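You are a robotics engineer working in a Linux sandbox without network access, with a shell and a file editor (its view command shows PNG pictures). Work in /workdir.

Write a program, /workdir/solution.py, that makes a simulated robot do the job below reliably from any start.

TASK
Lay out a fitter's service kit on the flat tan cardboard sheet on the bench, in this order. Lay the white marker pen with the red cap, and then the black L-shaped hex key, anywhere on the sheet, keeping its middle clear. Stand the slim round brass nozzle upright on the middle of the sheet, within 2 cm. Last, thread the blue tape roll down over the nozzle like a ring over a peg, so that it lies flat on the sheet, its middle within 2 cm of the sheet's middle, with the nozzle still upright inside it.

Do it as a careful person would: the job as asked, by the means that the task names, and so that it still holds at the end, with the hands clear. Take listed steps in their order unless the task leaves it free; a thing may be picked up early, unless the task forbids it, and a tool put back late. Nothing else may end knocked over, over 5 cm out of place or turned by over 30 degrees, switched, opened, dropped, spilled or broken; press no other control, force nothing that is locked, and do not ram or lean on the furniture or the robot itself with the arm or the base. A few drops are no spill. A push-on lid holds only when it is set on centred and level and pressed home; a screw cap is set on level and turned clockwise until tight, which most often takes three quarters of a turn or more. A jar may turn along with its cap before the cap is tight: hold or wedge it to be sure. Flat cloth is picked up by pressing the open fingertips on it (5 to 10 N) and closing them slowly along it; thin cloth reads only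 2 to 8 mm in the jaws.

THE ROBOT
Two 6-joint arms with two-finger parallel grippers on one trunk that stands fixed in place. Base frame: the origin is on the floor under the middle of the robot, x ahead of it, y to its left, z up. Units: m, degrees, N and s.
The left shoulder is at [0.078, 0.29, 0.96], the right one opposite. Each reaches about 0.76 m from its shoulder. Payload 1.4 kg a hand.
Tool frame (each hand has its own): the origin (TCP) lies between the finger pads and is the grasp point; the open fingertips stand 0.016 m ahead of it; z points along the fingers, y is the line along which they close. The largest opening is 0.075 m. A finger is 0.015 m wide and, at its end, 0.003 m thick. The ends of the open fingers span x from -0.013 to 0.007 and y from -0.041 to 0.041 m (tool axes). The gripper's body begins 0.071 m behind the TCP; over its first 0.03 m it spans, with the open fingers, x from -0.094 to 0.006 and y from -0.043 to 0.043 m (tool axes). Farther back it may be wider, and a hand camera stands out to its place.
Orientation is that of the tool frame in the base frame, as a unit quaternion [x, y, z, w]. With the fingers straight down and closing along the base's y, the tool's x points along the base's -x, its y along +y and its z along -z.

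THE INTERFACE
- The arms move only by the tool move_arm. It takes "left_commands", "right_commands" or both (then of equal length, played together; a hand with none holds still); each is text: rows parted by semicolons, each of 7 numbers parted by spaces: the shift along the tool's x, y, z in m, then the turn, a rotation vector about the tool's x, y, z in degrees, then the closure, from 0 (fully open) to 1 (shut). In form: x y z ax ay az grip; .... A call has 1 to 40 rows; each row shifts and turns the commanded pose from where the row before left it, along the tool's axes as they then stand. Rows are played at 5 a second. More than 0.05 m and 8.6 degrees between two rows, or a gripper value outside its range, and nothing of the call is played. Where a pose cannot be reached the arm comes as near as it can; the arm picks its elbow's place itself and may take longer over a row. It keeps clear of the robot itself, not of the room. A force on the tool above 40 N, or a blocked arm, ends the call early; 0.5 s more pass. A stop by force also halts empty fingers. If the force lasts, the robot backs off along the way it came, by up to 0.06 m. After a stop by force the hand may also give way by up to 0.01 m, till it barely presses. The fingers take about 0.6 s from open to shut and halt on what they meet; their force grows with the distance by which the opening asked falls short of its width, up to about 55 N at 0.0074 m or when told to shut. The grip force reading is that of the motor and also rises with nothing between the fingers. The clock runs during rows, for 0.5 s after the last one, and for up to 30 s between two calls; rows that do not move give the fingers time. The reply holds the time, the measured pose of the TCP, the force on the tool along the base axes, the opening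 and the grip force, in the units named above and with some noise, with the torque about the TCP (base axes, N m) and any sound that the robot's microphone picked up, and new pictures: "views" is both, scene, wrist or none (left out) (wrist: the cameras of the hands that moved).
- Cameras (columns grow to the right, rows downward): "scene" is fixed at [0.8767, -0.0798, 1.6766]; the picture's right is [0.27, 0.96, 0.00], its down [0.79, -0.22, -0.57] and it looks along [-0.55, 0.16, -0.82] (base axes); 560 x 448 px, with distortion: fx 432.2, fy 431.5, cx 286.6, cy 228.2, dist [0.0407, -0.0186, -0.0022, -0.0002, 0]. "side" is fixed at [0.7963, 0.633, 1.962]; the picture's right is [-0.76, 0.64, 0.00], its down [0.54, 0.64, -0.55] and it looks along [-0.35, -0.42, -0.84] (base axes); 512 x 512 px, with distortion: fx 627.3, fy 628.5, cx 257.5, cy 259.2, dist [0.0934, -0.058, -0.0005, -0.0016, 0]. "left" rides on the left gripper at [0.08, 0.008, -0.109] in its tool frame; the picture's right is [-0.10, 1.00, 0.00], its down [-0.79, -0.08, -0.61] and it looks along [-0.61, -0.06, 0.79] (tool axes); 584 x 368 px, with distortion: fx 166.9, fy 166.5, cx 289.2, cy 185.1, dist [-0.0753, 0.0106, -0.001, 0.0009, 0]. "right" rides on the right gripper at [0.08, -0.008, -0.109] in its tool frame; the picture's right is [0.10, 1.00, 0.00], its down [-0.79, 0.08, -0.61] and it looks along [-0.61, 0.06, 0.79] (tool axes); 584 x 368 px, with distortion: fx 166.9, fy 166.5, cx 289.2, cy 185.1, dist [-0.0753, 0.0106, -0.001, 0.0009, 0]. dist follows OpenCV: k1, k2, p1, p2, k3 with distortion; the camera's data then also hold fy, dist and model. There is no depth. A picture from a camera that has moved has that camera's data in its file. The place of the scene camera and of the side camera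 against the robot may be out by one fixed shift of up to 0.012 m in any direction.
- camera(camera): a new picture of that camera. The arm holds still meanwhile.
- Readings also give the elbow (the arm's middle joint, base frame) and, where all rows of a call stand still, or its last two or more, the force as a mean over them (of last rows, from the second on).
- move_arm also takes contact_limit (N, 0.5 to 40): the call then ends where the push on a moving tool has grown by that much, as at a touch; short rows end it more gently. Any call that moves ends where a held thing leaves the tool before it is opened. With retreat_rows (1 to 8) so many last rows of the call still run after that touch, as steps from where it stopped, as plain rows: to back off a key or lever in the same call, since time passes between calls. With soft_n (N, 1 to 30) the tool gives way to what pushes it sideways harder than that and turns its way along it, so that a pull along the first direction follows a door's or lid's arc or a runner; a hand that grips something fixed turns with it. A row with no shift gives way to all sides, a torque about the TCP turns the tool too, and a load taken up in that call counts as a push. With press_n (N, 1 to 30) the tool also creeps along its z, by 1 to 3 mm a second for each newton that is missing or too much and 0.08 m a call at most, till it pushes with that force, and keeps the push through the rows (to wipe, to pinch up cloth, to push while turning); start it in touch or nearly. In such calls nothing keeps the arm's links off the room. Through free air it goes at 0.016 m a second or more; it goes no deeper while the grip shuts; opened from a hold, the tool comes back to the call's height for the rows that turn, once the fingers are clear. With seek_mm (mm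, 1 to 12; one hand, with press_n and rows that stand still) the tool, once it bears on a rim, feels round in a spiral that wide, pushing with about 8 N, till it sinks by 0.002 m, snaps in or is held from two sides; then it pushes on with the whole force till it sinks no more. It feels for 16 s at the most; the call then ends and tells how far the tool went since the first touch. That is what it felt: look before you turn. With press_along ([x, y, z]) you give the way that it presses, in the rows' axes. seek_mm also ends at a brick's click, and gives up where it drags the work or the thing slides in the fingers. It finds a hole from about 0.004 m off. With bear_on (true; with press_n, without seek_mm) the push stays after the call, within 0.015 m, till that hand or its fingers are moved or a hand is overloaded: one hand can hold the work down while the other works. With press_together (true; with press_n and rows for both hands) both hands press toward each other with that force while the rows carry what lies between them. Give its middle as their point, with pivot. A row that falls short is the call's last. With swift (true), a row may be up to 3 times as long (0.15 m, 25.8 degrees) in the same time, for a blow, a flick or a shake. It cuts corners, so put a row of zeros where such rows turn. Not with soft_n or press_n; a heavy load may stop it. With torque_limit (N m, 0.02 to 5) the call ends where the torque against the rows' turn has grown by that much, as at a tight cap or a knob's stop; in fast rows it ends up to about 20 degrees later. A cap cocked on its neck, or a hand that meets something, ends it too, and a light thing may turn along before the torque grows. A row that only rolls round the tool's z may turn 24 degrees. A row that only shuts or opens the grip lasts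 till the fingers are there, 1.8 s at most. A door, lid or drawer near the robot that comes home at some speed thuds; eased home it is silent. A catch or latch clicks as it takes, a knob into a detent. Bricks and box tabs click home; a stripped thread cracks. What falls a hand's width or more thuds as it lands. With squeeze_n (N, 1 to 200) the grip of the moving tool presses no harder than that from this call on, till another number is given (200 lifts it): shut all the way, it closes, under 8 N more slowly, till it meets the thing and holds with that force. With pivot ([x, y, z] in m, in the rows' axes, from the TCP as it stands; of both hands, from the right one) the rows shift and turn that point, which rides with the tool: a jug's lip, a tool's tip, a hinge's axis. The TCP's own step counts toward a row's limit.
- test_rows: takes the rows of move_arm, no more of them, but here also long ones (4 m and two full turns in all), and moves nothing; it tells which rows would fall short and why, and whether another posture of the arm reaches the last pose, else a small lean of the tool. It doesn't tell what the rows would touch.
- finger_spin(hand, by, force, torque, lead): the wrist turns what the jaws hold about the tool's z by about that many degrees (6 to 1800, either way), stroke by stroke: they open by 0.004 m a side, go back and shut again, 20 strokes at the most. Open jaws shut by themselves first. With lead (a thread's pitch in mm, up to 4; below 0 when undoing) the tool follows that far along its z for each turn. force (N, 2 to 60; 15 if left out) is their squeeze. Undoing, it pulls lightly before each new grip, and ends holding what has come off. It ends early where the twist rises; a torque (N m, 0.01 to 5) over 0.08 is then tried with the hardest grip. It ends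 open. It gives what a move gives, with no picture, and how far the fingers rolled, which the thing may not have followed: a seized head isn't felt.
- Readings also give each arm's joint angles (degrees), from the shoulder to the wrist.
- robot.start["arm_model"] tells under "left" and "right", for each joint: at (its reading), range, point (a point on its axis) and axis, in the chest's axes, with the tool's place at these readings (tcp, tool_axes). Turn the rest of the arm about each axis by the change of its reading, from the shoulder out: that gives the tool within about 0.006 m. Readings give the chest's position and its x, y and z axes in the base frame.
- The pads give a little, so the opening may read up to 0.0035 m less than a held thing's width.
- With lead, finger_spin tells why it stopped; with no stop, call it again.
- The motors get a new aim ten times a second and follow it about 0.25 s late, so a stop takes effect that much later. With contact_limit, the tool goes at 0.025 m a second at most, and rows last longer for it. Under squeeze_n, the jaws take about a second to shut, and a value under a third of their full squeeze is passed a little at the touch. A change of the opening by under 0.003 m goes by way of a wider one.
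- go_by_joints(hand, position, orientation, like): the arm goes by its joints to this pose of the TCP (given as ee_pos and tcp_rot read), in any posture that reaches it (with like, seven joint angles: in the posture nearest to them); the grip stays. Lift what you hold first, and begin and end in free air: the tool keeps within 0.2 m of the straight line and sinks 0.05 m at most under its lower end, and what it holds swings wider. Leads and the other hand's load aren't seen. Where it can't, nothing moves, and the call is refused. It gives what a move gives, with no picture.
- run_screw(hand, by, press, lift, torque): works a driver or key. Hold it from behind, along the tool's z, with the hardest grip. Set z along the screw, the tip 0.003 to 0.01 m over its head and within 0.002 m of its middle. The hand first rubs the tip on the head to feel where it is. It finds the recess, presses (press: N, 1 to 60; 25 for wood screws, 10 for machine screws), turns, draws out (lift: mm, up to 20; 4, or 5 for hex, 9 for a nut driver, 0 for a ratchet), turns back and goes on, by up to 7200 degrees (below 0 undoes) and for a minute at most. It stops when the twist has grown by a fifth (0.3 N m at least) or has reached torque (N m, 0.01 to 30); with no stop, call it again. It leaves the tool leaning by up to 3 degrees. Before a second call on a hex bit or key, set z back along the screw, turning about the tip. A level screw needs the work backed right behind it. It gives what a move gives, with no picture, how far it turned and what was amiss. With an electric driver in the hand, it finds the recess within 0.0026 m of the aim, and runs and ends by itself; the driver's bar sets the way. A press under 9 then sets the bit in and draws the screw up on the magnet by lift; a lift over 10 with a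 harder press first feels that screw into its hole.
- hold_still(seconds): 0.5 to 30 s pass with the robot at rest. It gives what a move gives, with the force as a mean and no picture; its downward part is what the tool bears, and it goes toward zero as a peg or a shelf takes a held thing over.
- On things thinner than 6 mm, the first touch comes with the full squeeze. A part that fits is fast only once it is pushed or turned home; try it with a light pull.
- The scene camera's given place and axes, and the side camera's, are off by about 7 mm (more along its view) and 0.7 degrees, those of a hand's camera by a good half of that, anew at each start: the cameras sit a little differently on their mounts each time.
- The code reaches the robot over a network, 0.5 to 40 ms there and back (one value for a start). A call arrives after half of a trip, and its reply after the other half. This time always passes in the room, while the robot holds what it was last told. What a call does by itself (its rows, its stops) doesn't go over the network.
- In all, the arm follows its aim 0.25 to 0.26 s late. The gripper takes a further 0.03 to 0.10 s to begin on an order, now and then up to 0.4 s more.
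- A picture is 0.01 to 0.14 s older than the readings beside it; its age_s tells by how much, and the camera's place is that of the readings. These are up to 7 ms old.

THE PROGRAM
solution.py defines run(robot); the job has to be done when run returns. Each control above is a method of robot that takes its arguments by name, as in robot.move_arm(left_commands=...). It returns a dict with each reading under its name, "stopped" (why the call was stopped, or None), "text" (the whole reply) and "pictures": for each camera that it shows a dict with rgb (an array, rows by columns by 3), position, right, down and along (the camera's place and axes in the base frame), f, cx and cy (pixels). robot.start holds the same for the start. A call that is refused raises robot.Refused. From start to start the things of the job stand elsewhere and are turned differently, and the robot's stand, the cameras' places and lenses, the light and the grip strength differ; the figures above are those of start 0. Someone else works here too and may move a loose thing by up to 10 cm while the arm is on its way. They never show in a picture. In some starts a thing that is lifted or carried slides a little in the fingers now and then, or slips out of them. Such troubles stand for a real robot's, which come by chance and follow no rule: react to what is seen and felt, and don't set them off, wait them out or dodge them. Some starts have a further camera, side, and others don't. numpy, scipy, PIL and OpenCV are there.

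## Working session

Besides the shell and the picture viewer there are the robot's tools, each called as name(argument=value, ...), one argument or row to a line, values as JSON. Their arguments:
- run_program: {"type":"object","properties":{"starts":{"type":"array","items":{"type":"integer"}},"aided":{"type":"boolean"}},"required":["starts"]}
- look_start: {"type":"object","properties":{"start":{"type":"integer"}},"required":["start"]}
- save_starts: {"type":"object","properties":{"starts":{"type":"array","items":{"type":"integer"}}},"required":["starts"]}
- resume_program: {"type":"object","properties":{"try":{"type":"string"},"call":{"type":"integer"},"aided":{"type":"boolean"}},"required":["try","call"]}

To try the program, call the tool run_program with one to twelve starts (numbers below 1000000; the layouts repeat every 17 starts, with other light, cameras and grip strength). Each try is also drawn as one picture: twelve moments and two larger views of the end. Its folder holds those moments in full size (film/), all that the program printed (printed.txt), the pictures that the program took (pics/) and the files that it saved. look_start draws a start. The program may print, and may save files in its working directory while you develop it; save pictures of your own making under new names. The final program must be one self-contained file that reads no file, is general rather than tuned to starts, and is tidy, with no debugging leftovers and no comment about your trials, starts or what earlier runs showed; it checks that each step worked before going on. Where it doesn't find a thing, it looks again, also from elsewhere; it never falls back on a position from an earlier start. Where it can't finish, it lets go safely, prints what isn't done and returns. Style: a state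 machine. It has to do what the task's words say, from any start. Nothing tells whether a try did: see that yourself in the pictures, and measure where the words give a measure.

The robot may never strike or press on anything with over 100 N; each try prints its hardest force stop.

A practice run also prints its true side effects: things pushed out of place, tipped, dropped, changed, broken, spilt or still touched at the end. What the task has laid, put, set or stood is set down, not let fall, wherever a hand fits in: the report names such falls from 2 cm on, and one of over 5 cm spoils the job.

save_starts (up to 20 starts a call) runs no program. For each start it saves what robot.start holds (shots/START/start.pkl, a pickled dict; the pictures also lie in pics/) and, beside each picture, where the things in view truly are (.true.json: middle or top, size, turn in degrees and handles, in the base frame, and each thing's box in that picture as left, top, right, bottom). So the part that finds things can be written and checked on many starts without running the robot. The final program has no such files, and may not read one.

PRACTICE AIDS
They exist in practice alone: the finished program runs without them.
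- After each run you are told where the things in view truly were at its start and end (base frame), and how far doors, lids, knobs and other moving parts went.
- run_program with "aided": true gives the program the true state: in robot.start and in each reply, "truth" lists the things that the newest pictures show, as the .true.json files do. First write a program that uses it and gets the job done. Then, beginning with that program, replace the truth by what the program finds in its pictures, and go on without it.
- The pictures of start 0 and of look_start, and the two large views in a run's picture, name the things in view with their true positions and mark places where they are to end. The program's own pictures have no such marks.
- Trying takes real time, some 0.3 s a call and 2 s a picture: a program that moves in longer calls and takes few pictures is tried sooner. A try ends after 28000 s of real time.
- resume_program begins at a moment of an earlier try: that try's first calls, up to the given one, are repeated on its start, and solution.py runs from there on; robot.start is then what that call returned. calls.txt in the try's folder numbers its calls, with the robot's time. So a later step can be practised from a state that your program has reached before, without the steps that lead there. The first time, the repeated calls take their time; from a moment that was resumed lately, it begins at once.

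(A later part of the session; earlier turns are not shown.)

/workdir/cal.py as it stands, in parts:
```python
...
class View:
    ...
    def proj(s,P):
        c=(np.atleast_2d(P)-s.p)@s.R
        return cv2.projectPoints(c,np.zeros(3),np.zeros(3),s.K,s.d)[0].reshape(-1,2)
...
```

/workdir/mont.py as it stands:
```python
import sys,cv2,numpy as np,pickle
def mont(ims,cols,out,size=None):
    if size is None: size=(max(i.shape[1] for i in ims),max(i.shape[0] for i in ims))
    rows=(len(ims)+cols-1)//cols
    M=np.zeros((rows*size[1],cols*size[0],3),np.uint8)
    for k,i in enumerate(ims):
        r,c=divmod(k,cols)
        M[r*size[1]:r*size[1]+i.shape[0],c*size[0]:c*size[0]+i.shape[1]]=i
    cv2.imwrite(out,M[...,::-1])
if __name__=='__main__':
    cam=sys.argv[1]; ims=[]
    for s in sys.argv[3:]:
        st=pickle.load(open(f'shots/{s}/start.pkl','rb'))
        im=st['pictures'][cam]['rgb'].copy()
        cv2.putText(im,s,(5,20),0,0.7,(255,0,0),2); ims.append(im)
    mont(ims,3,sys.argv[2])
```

View /workdir/v/a.png

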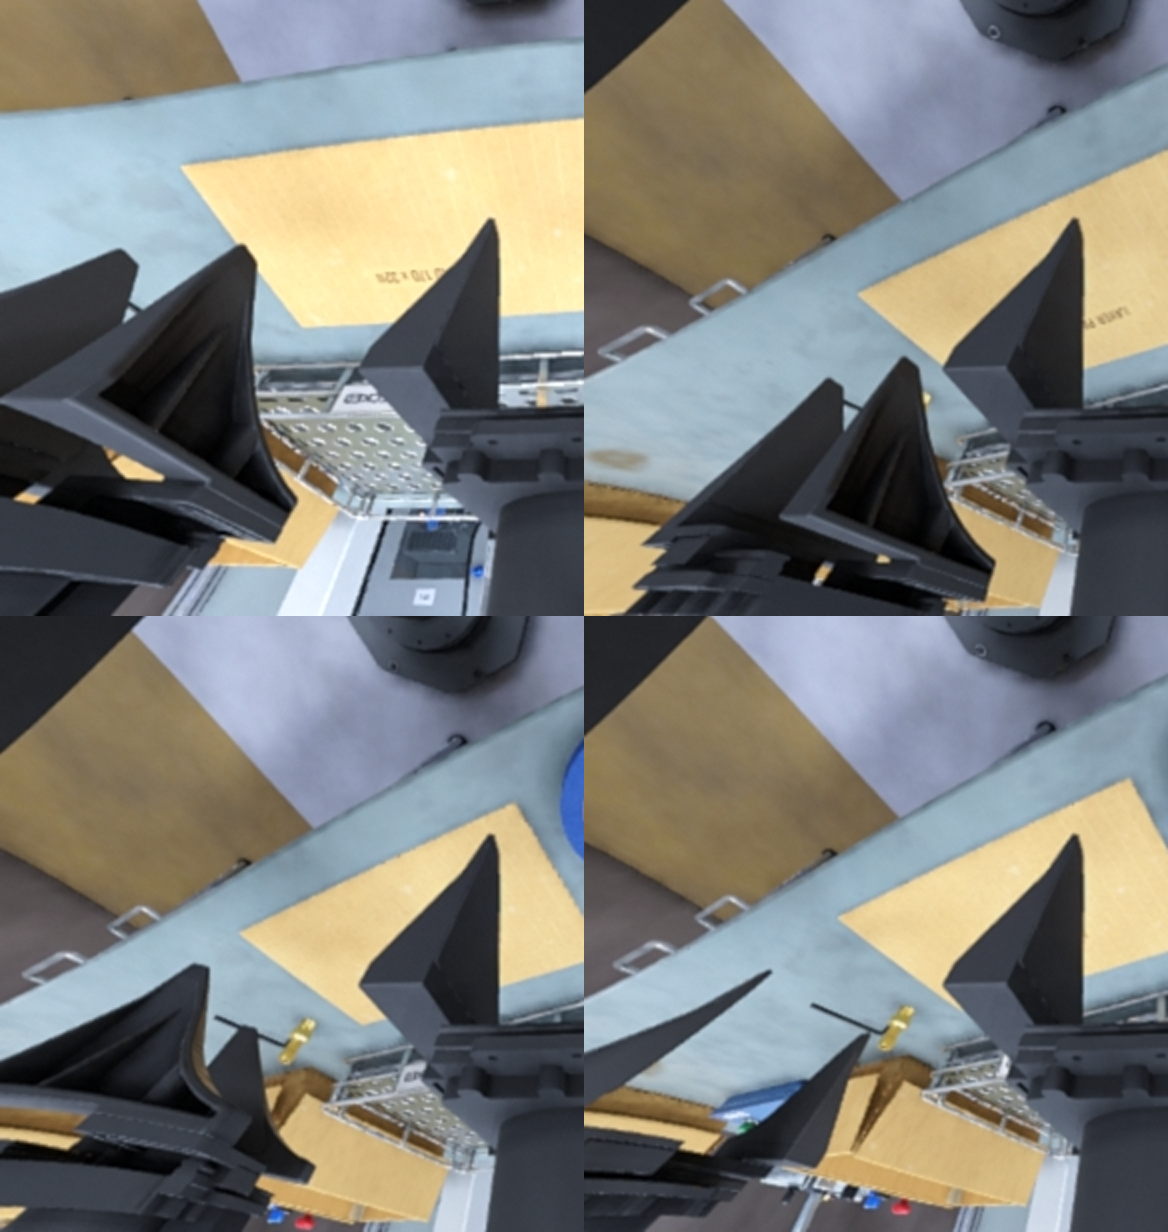

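View /workdir/v/b.png

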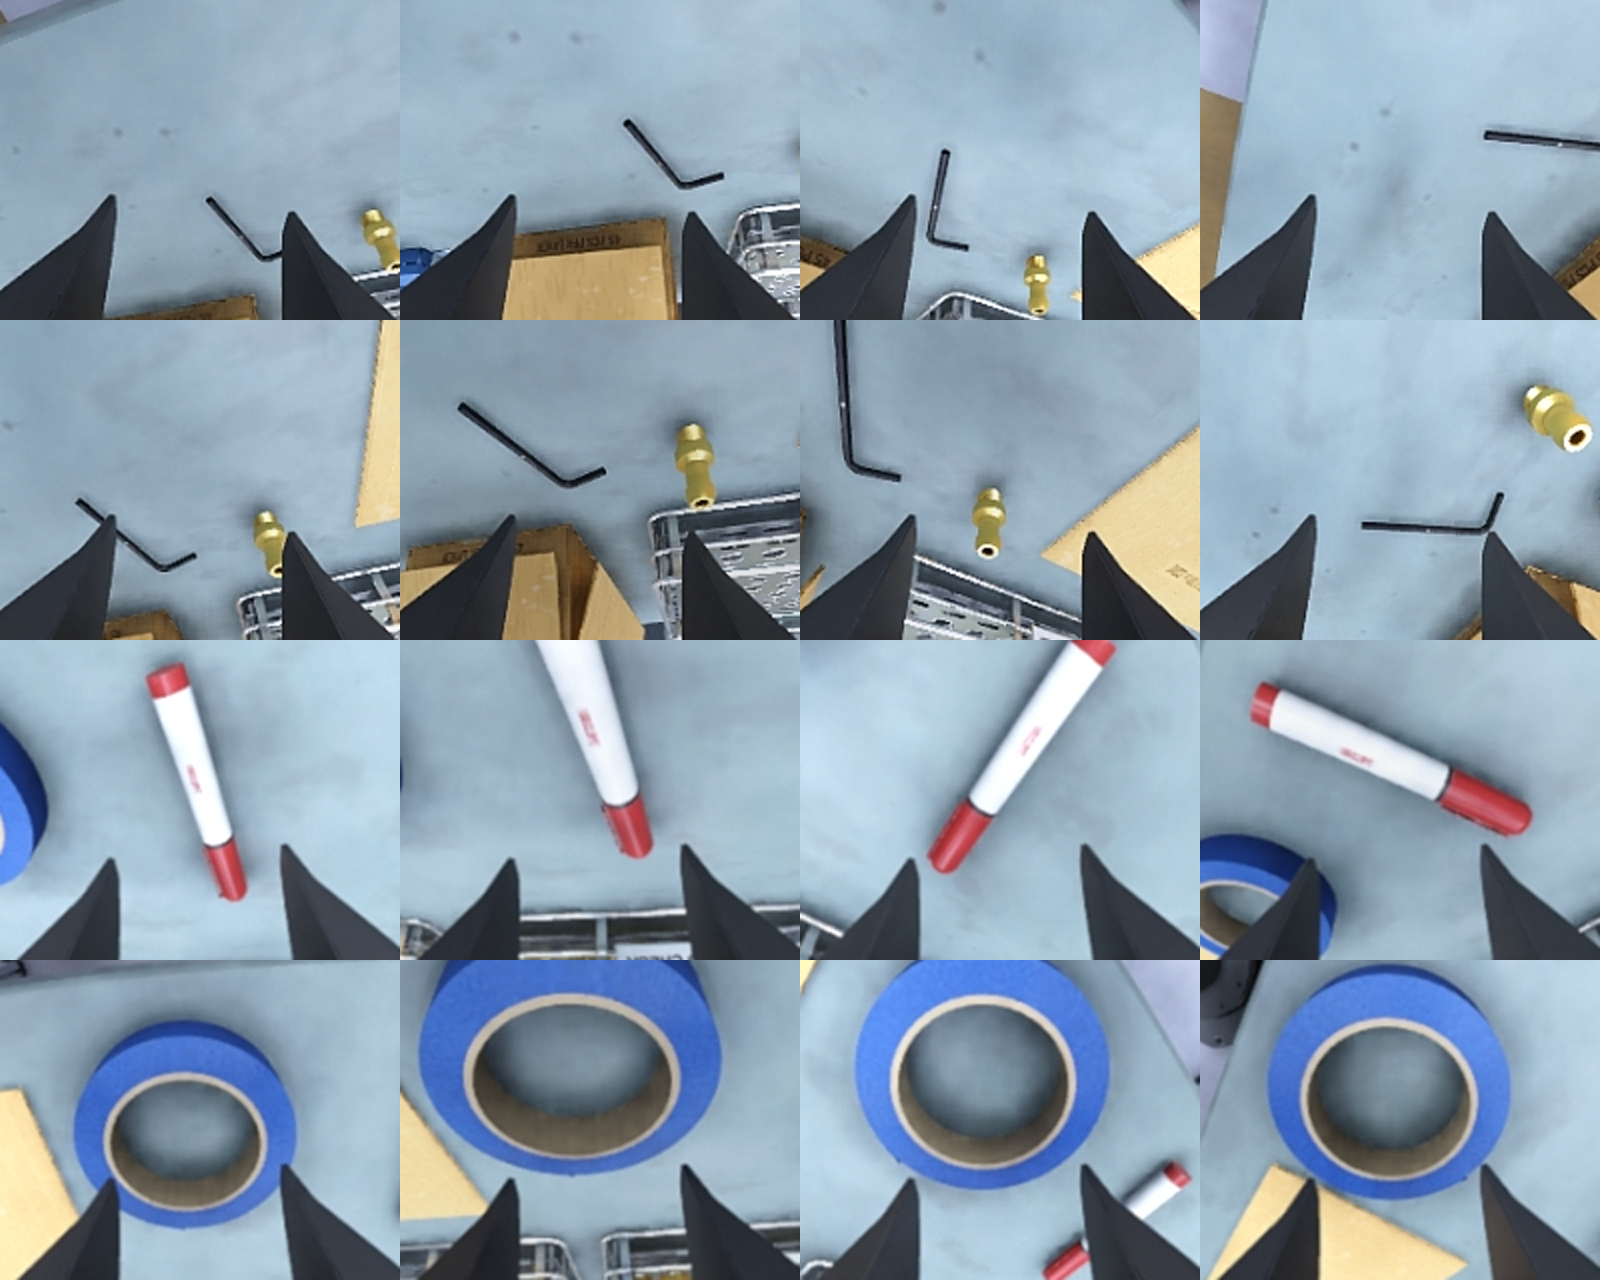

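```bash
cd /workdir && cat > fing.py <<'E'
from cal import *
s,L=pickle.load(open('runs/004_start1/log.pkl','rb'))
def rect(v,f,ur,vr,sc=4000):
    u=np.arange(*ur,1/sc);w=np.arange(*vr,1/sc);U,W=np.meshgrid(u,w)
    P=f(U.ravel(),W.ravel());uv=v.proj(P).reshape(*U.shape,2).astype(np.float32)
    im=cv2.remap(v.rgb,uv[...,0],uv[...,1],cv2.INTER_CUBIC);im=(255*(im/255)**.6).astype(np.uint8)
    for a in np.arange(np.ceil(ur[0]*100),ur[1]*100):
        for b in np.arange(np.ceil(vr[0]*100),vr[1]*100):
            cv2.circle(im,(int(round((a/100-ur[0])*sc)),int(round((b/100-vr[0])*sc))),2 if a*b==0 else 1,(255,0,0),-1)
    return im
if __name__=='__main__':
  ims=[]
  for l in [l for l in L if l['tag']=='grip'][:2]:
    o=l['o'];v=View(o['pictures']['left']);p=np.array(o['right_ee_pos']);R=Rot.from_quat(o['right_tcp_rot']).as_matrix()
    ims.append(rect(v,lambda x,z:p+np.c_[x,x*0-.0375,z]@R.T,(-.11,.03),(-.09,.04)))
  # own camera, mean over starts
  A=[]
  for st in range(20):
    o=pickle.load(open(f'shots/{st}/start.pkl','rb'))
    for a in('left','right'):
        v=View(o['pictures'][a]);p=np.array(o[a+'_ee_pos']);R=Rot.from_quat(o[a+'_tcp_rot']).as_matrix()
        if st<3:print(((v.p-p)@R).round(4),(R.T@v.R).round(3).T.tolist())
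        A.append(rect(v,lambda y,z:p+np.c_[y*0+.004,y,z]@R.T,(-.075,.075),(-.09,.04)))
  ims.append(np.median(A,0).astype(np.uint8))
  l=[l for l in L if l['tag']=='g'][3];o=l['o'];a=l['side']
  v=View(o['pictures'][a]);p=np.array(o[a+'_ee_pos']);R=Rot.from_quat(o[a+'_tcp_rot']).as_matrix()
  ims.append(rect(v,lambda y,z:p+np.c_[y*0+.004,y,z]@R.T,(-.075,.075),(-.09,.04)))
  print([(l['o'][l['side']+'_finger_gap'],l['o'][l['side']+'_finger_force']) for l in L if l['tag']=='g'])
  from mont import mont;mont(ims,2,'v/a.png')
E
python3 fing.py
```

```text
[ 0.08    0.0077 -0.1091] [[-0.098, 0.995, -0.002], [-0.786, -0.078, -0.613], [-0.61, -0.058, 0.79]]
[ 0.0798 -0.008  -0.1089] [[0.097, 0.995, 0.001], [-0.786, 0.077, -0.613], [-0.61, 0.059, 0.79]]
[ 0.0801  0.008  -0.1095] [[-0.099, 0.995, -0.001], [-0.787, -0.079, -0.612], [-0.609, -0.06, 0.791]]
[ 0.0799 -0.0075 -0.1093] [[0.095, 0.995, 0.001], [-0.786, 0.076, -0.614], [-0.611, 0.058, 0.79]]
[ 0.08    0.008  -0.1094] [[-0.097, 0.995, -0.001], [-0.787, -0.078, -0.612], [-0.609, -0.059, 0.791]]
[ 0.0806 -0.0073 -0.1091] [[0.097, 0.995, -0.001], [-0.787, 0.076, -0.613], [-0.61, 0.06, 0.79]]
[(0.0528, 0.0), (0.0301, 0.1), (0.0149, 0.0), (0.0002, 46.0), (0.0748, 0.1), (0.0531, 0.1), (0.0303, 0.0), (0.0149, 0.0), (0.0, 46.1), (0.0749, 0.0)]
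```

View /workdir/v/a.png

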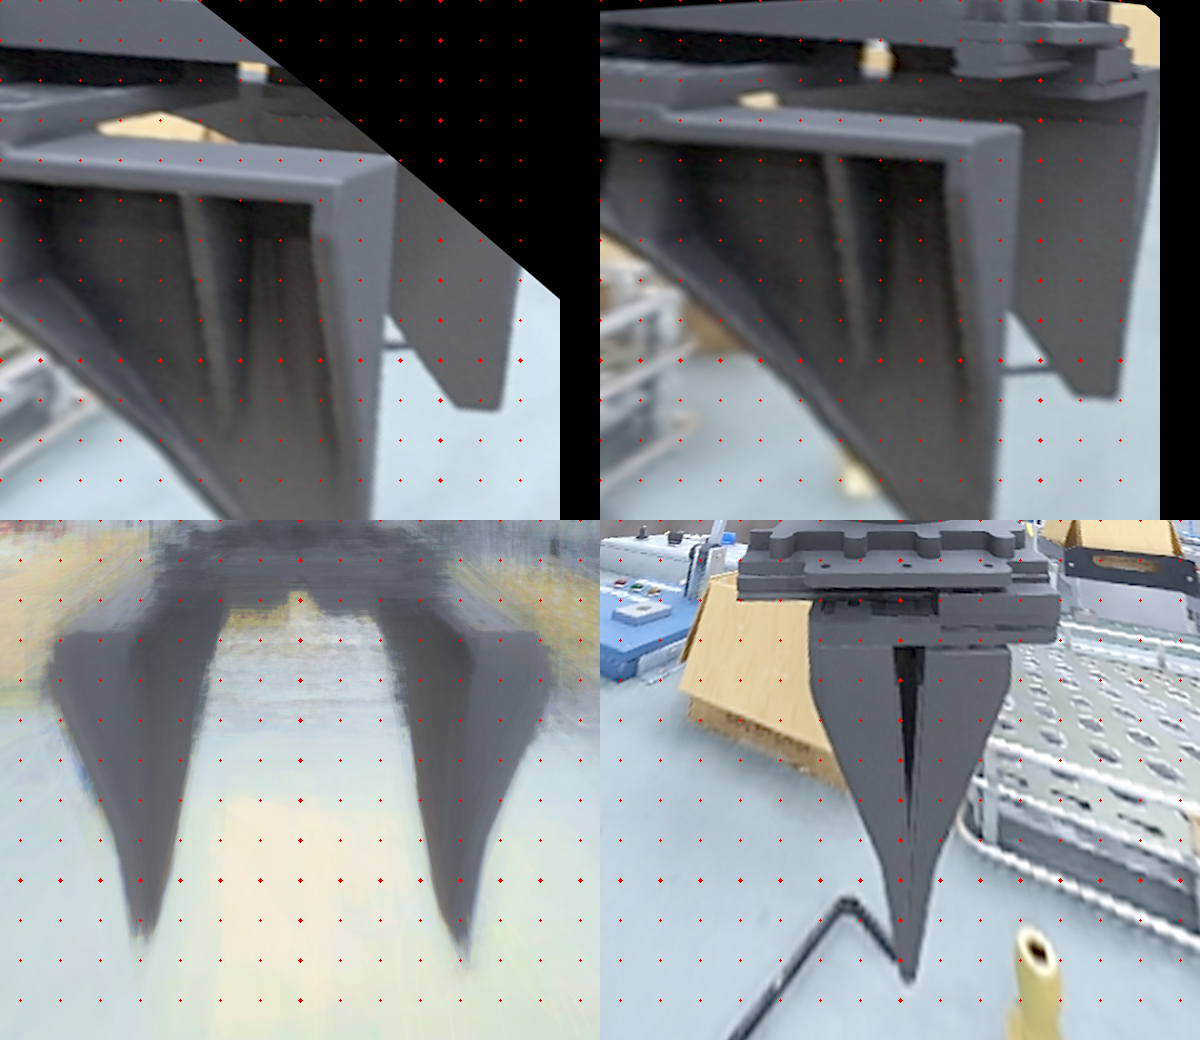

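```bash
cd /workdir && cat > col.py <<'E'
from cal import *
import json
from mont import mont
def bench(v):
    X,Y=np.meshgrid(np.arange(.3,.62,.01),np.arange(-.55,.55,.01));P=np.c_[X.ravel(),Y.ravel(),X.ravel()*0+.76]
    c=(P-v.p)@v.R;P=P[c[:,2]>.35*np.linalg.norm(c,axis=1)]
    uv=v.proj(P).round().astype(int);h,w=v.rgb.shape[:2];uv=uv[(uv>=0).all(1)&(uv[:,0]<w)&(uv[:,1]<h)]
    c=v.rgb[uv[:,1],uv[:,0]].astype(float);k=(c.min(1)>70)&(c[:,1]>c[:,0])&(c.min(1)>.6*c.max(1))
    return np.median(c[k],0)
if __name__=='__main__':
  ims=[];S=[]
  for st in range(20):
    o=pickle.load(open(f'shots/{st}/start.pkl','rb'))
    for cam,p in o['pictures'].items():
        v=View(p);b=bench(v);f=(v.rgb+4.)/(b+4)
        red=(f[...,0]-f[...,1])/(f[...,0]+f[...,1]);yel=(f[...,1]-f[...,2])/(f[...,1]+f[...,2])
        T={t['name']:t for t in json.load(open(f'shots/{st}/pics/000_{cam}.true.json'))['things']}
        t=T.get('corrugated layer pad')
        if t:
            l,u,r,d=[max(0,x) for x in t['box']];m=(yel+red)[u:d,l:r]>.12;m&=v.rgb[u:d,l:r,0]>120
            S.append(np.r_[b,np.median(v.rgb[u:d,l:r][m],0),np.median(red[u:d,l:r][m]),np.median(yel[u:d,l:r][m])])
        t=T.get('brass nozzle')
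        if t and cam in('scene','side') and st in(1,3,7,10,11,12,13,15,16):
            l,u,r,d=t['box'];c=((l+r)/2,(u+d)/2)
            e=np.clip((yel-1.6*red)*600+50,0,255).astype(np.uint8)
            for i in (v.rgb,cv2.merge([e]*3)): ims.append(cv2.resize(cv2.getRectSubPix(i,(70,60),c),None,fx=3,fy=3,interpolation=0))
  S=np.array(S);print(np.percentile(np.c_[S,S[:,7]/S[:,6]],[0,5,50,95,100],axis=0).round(2))
  mont(ims,6,'v/a.png')
E
python3 col.py
```

```text
[[141.   159.   171.   203.   195.   139.     0.04   0.08   1.34]
 [145.9  163.95 176.95 223.9  200.   147.8    0.06   0.13   1.49]
 [171.   193.   204.5  251.5  233.   179.5    0.09   0.16   1.73]
 [197.05 222.1  240.1  255.   255.   209.05   0.12   0.19   2.52]
 [226.   254.   255.   255.   255.   217.     0.13   0.19   3.51]]
```

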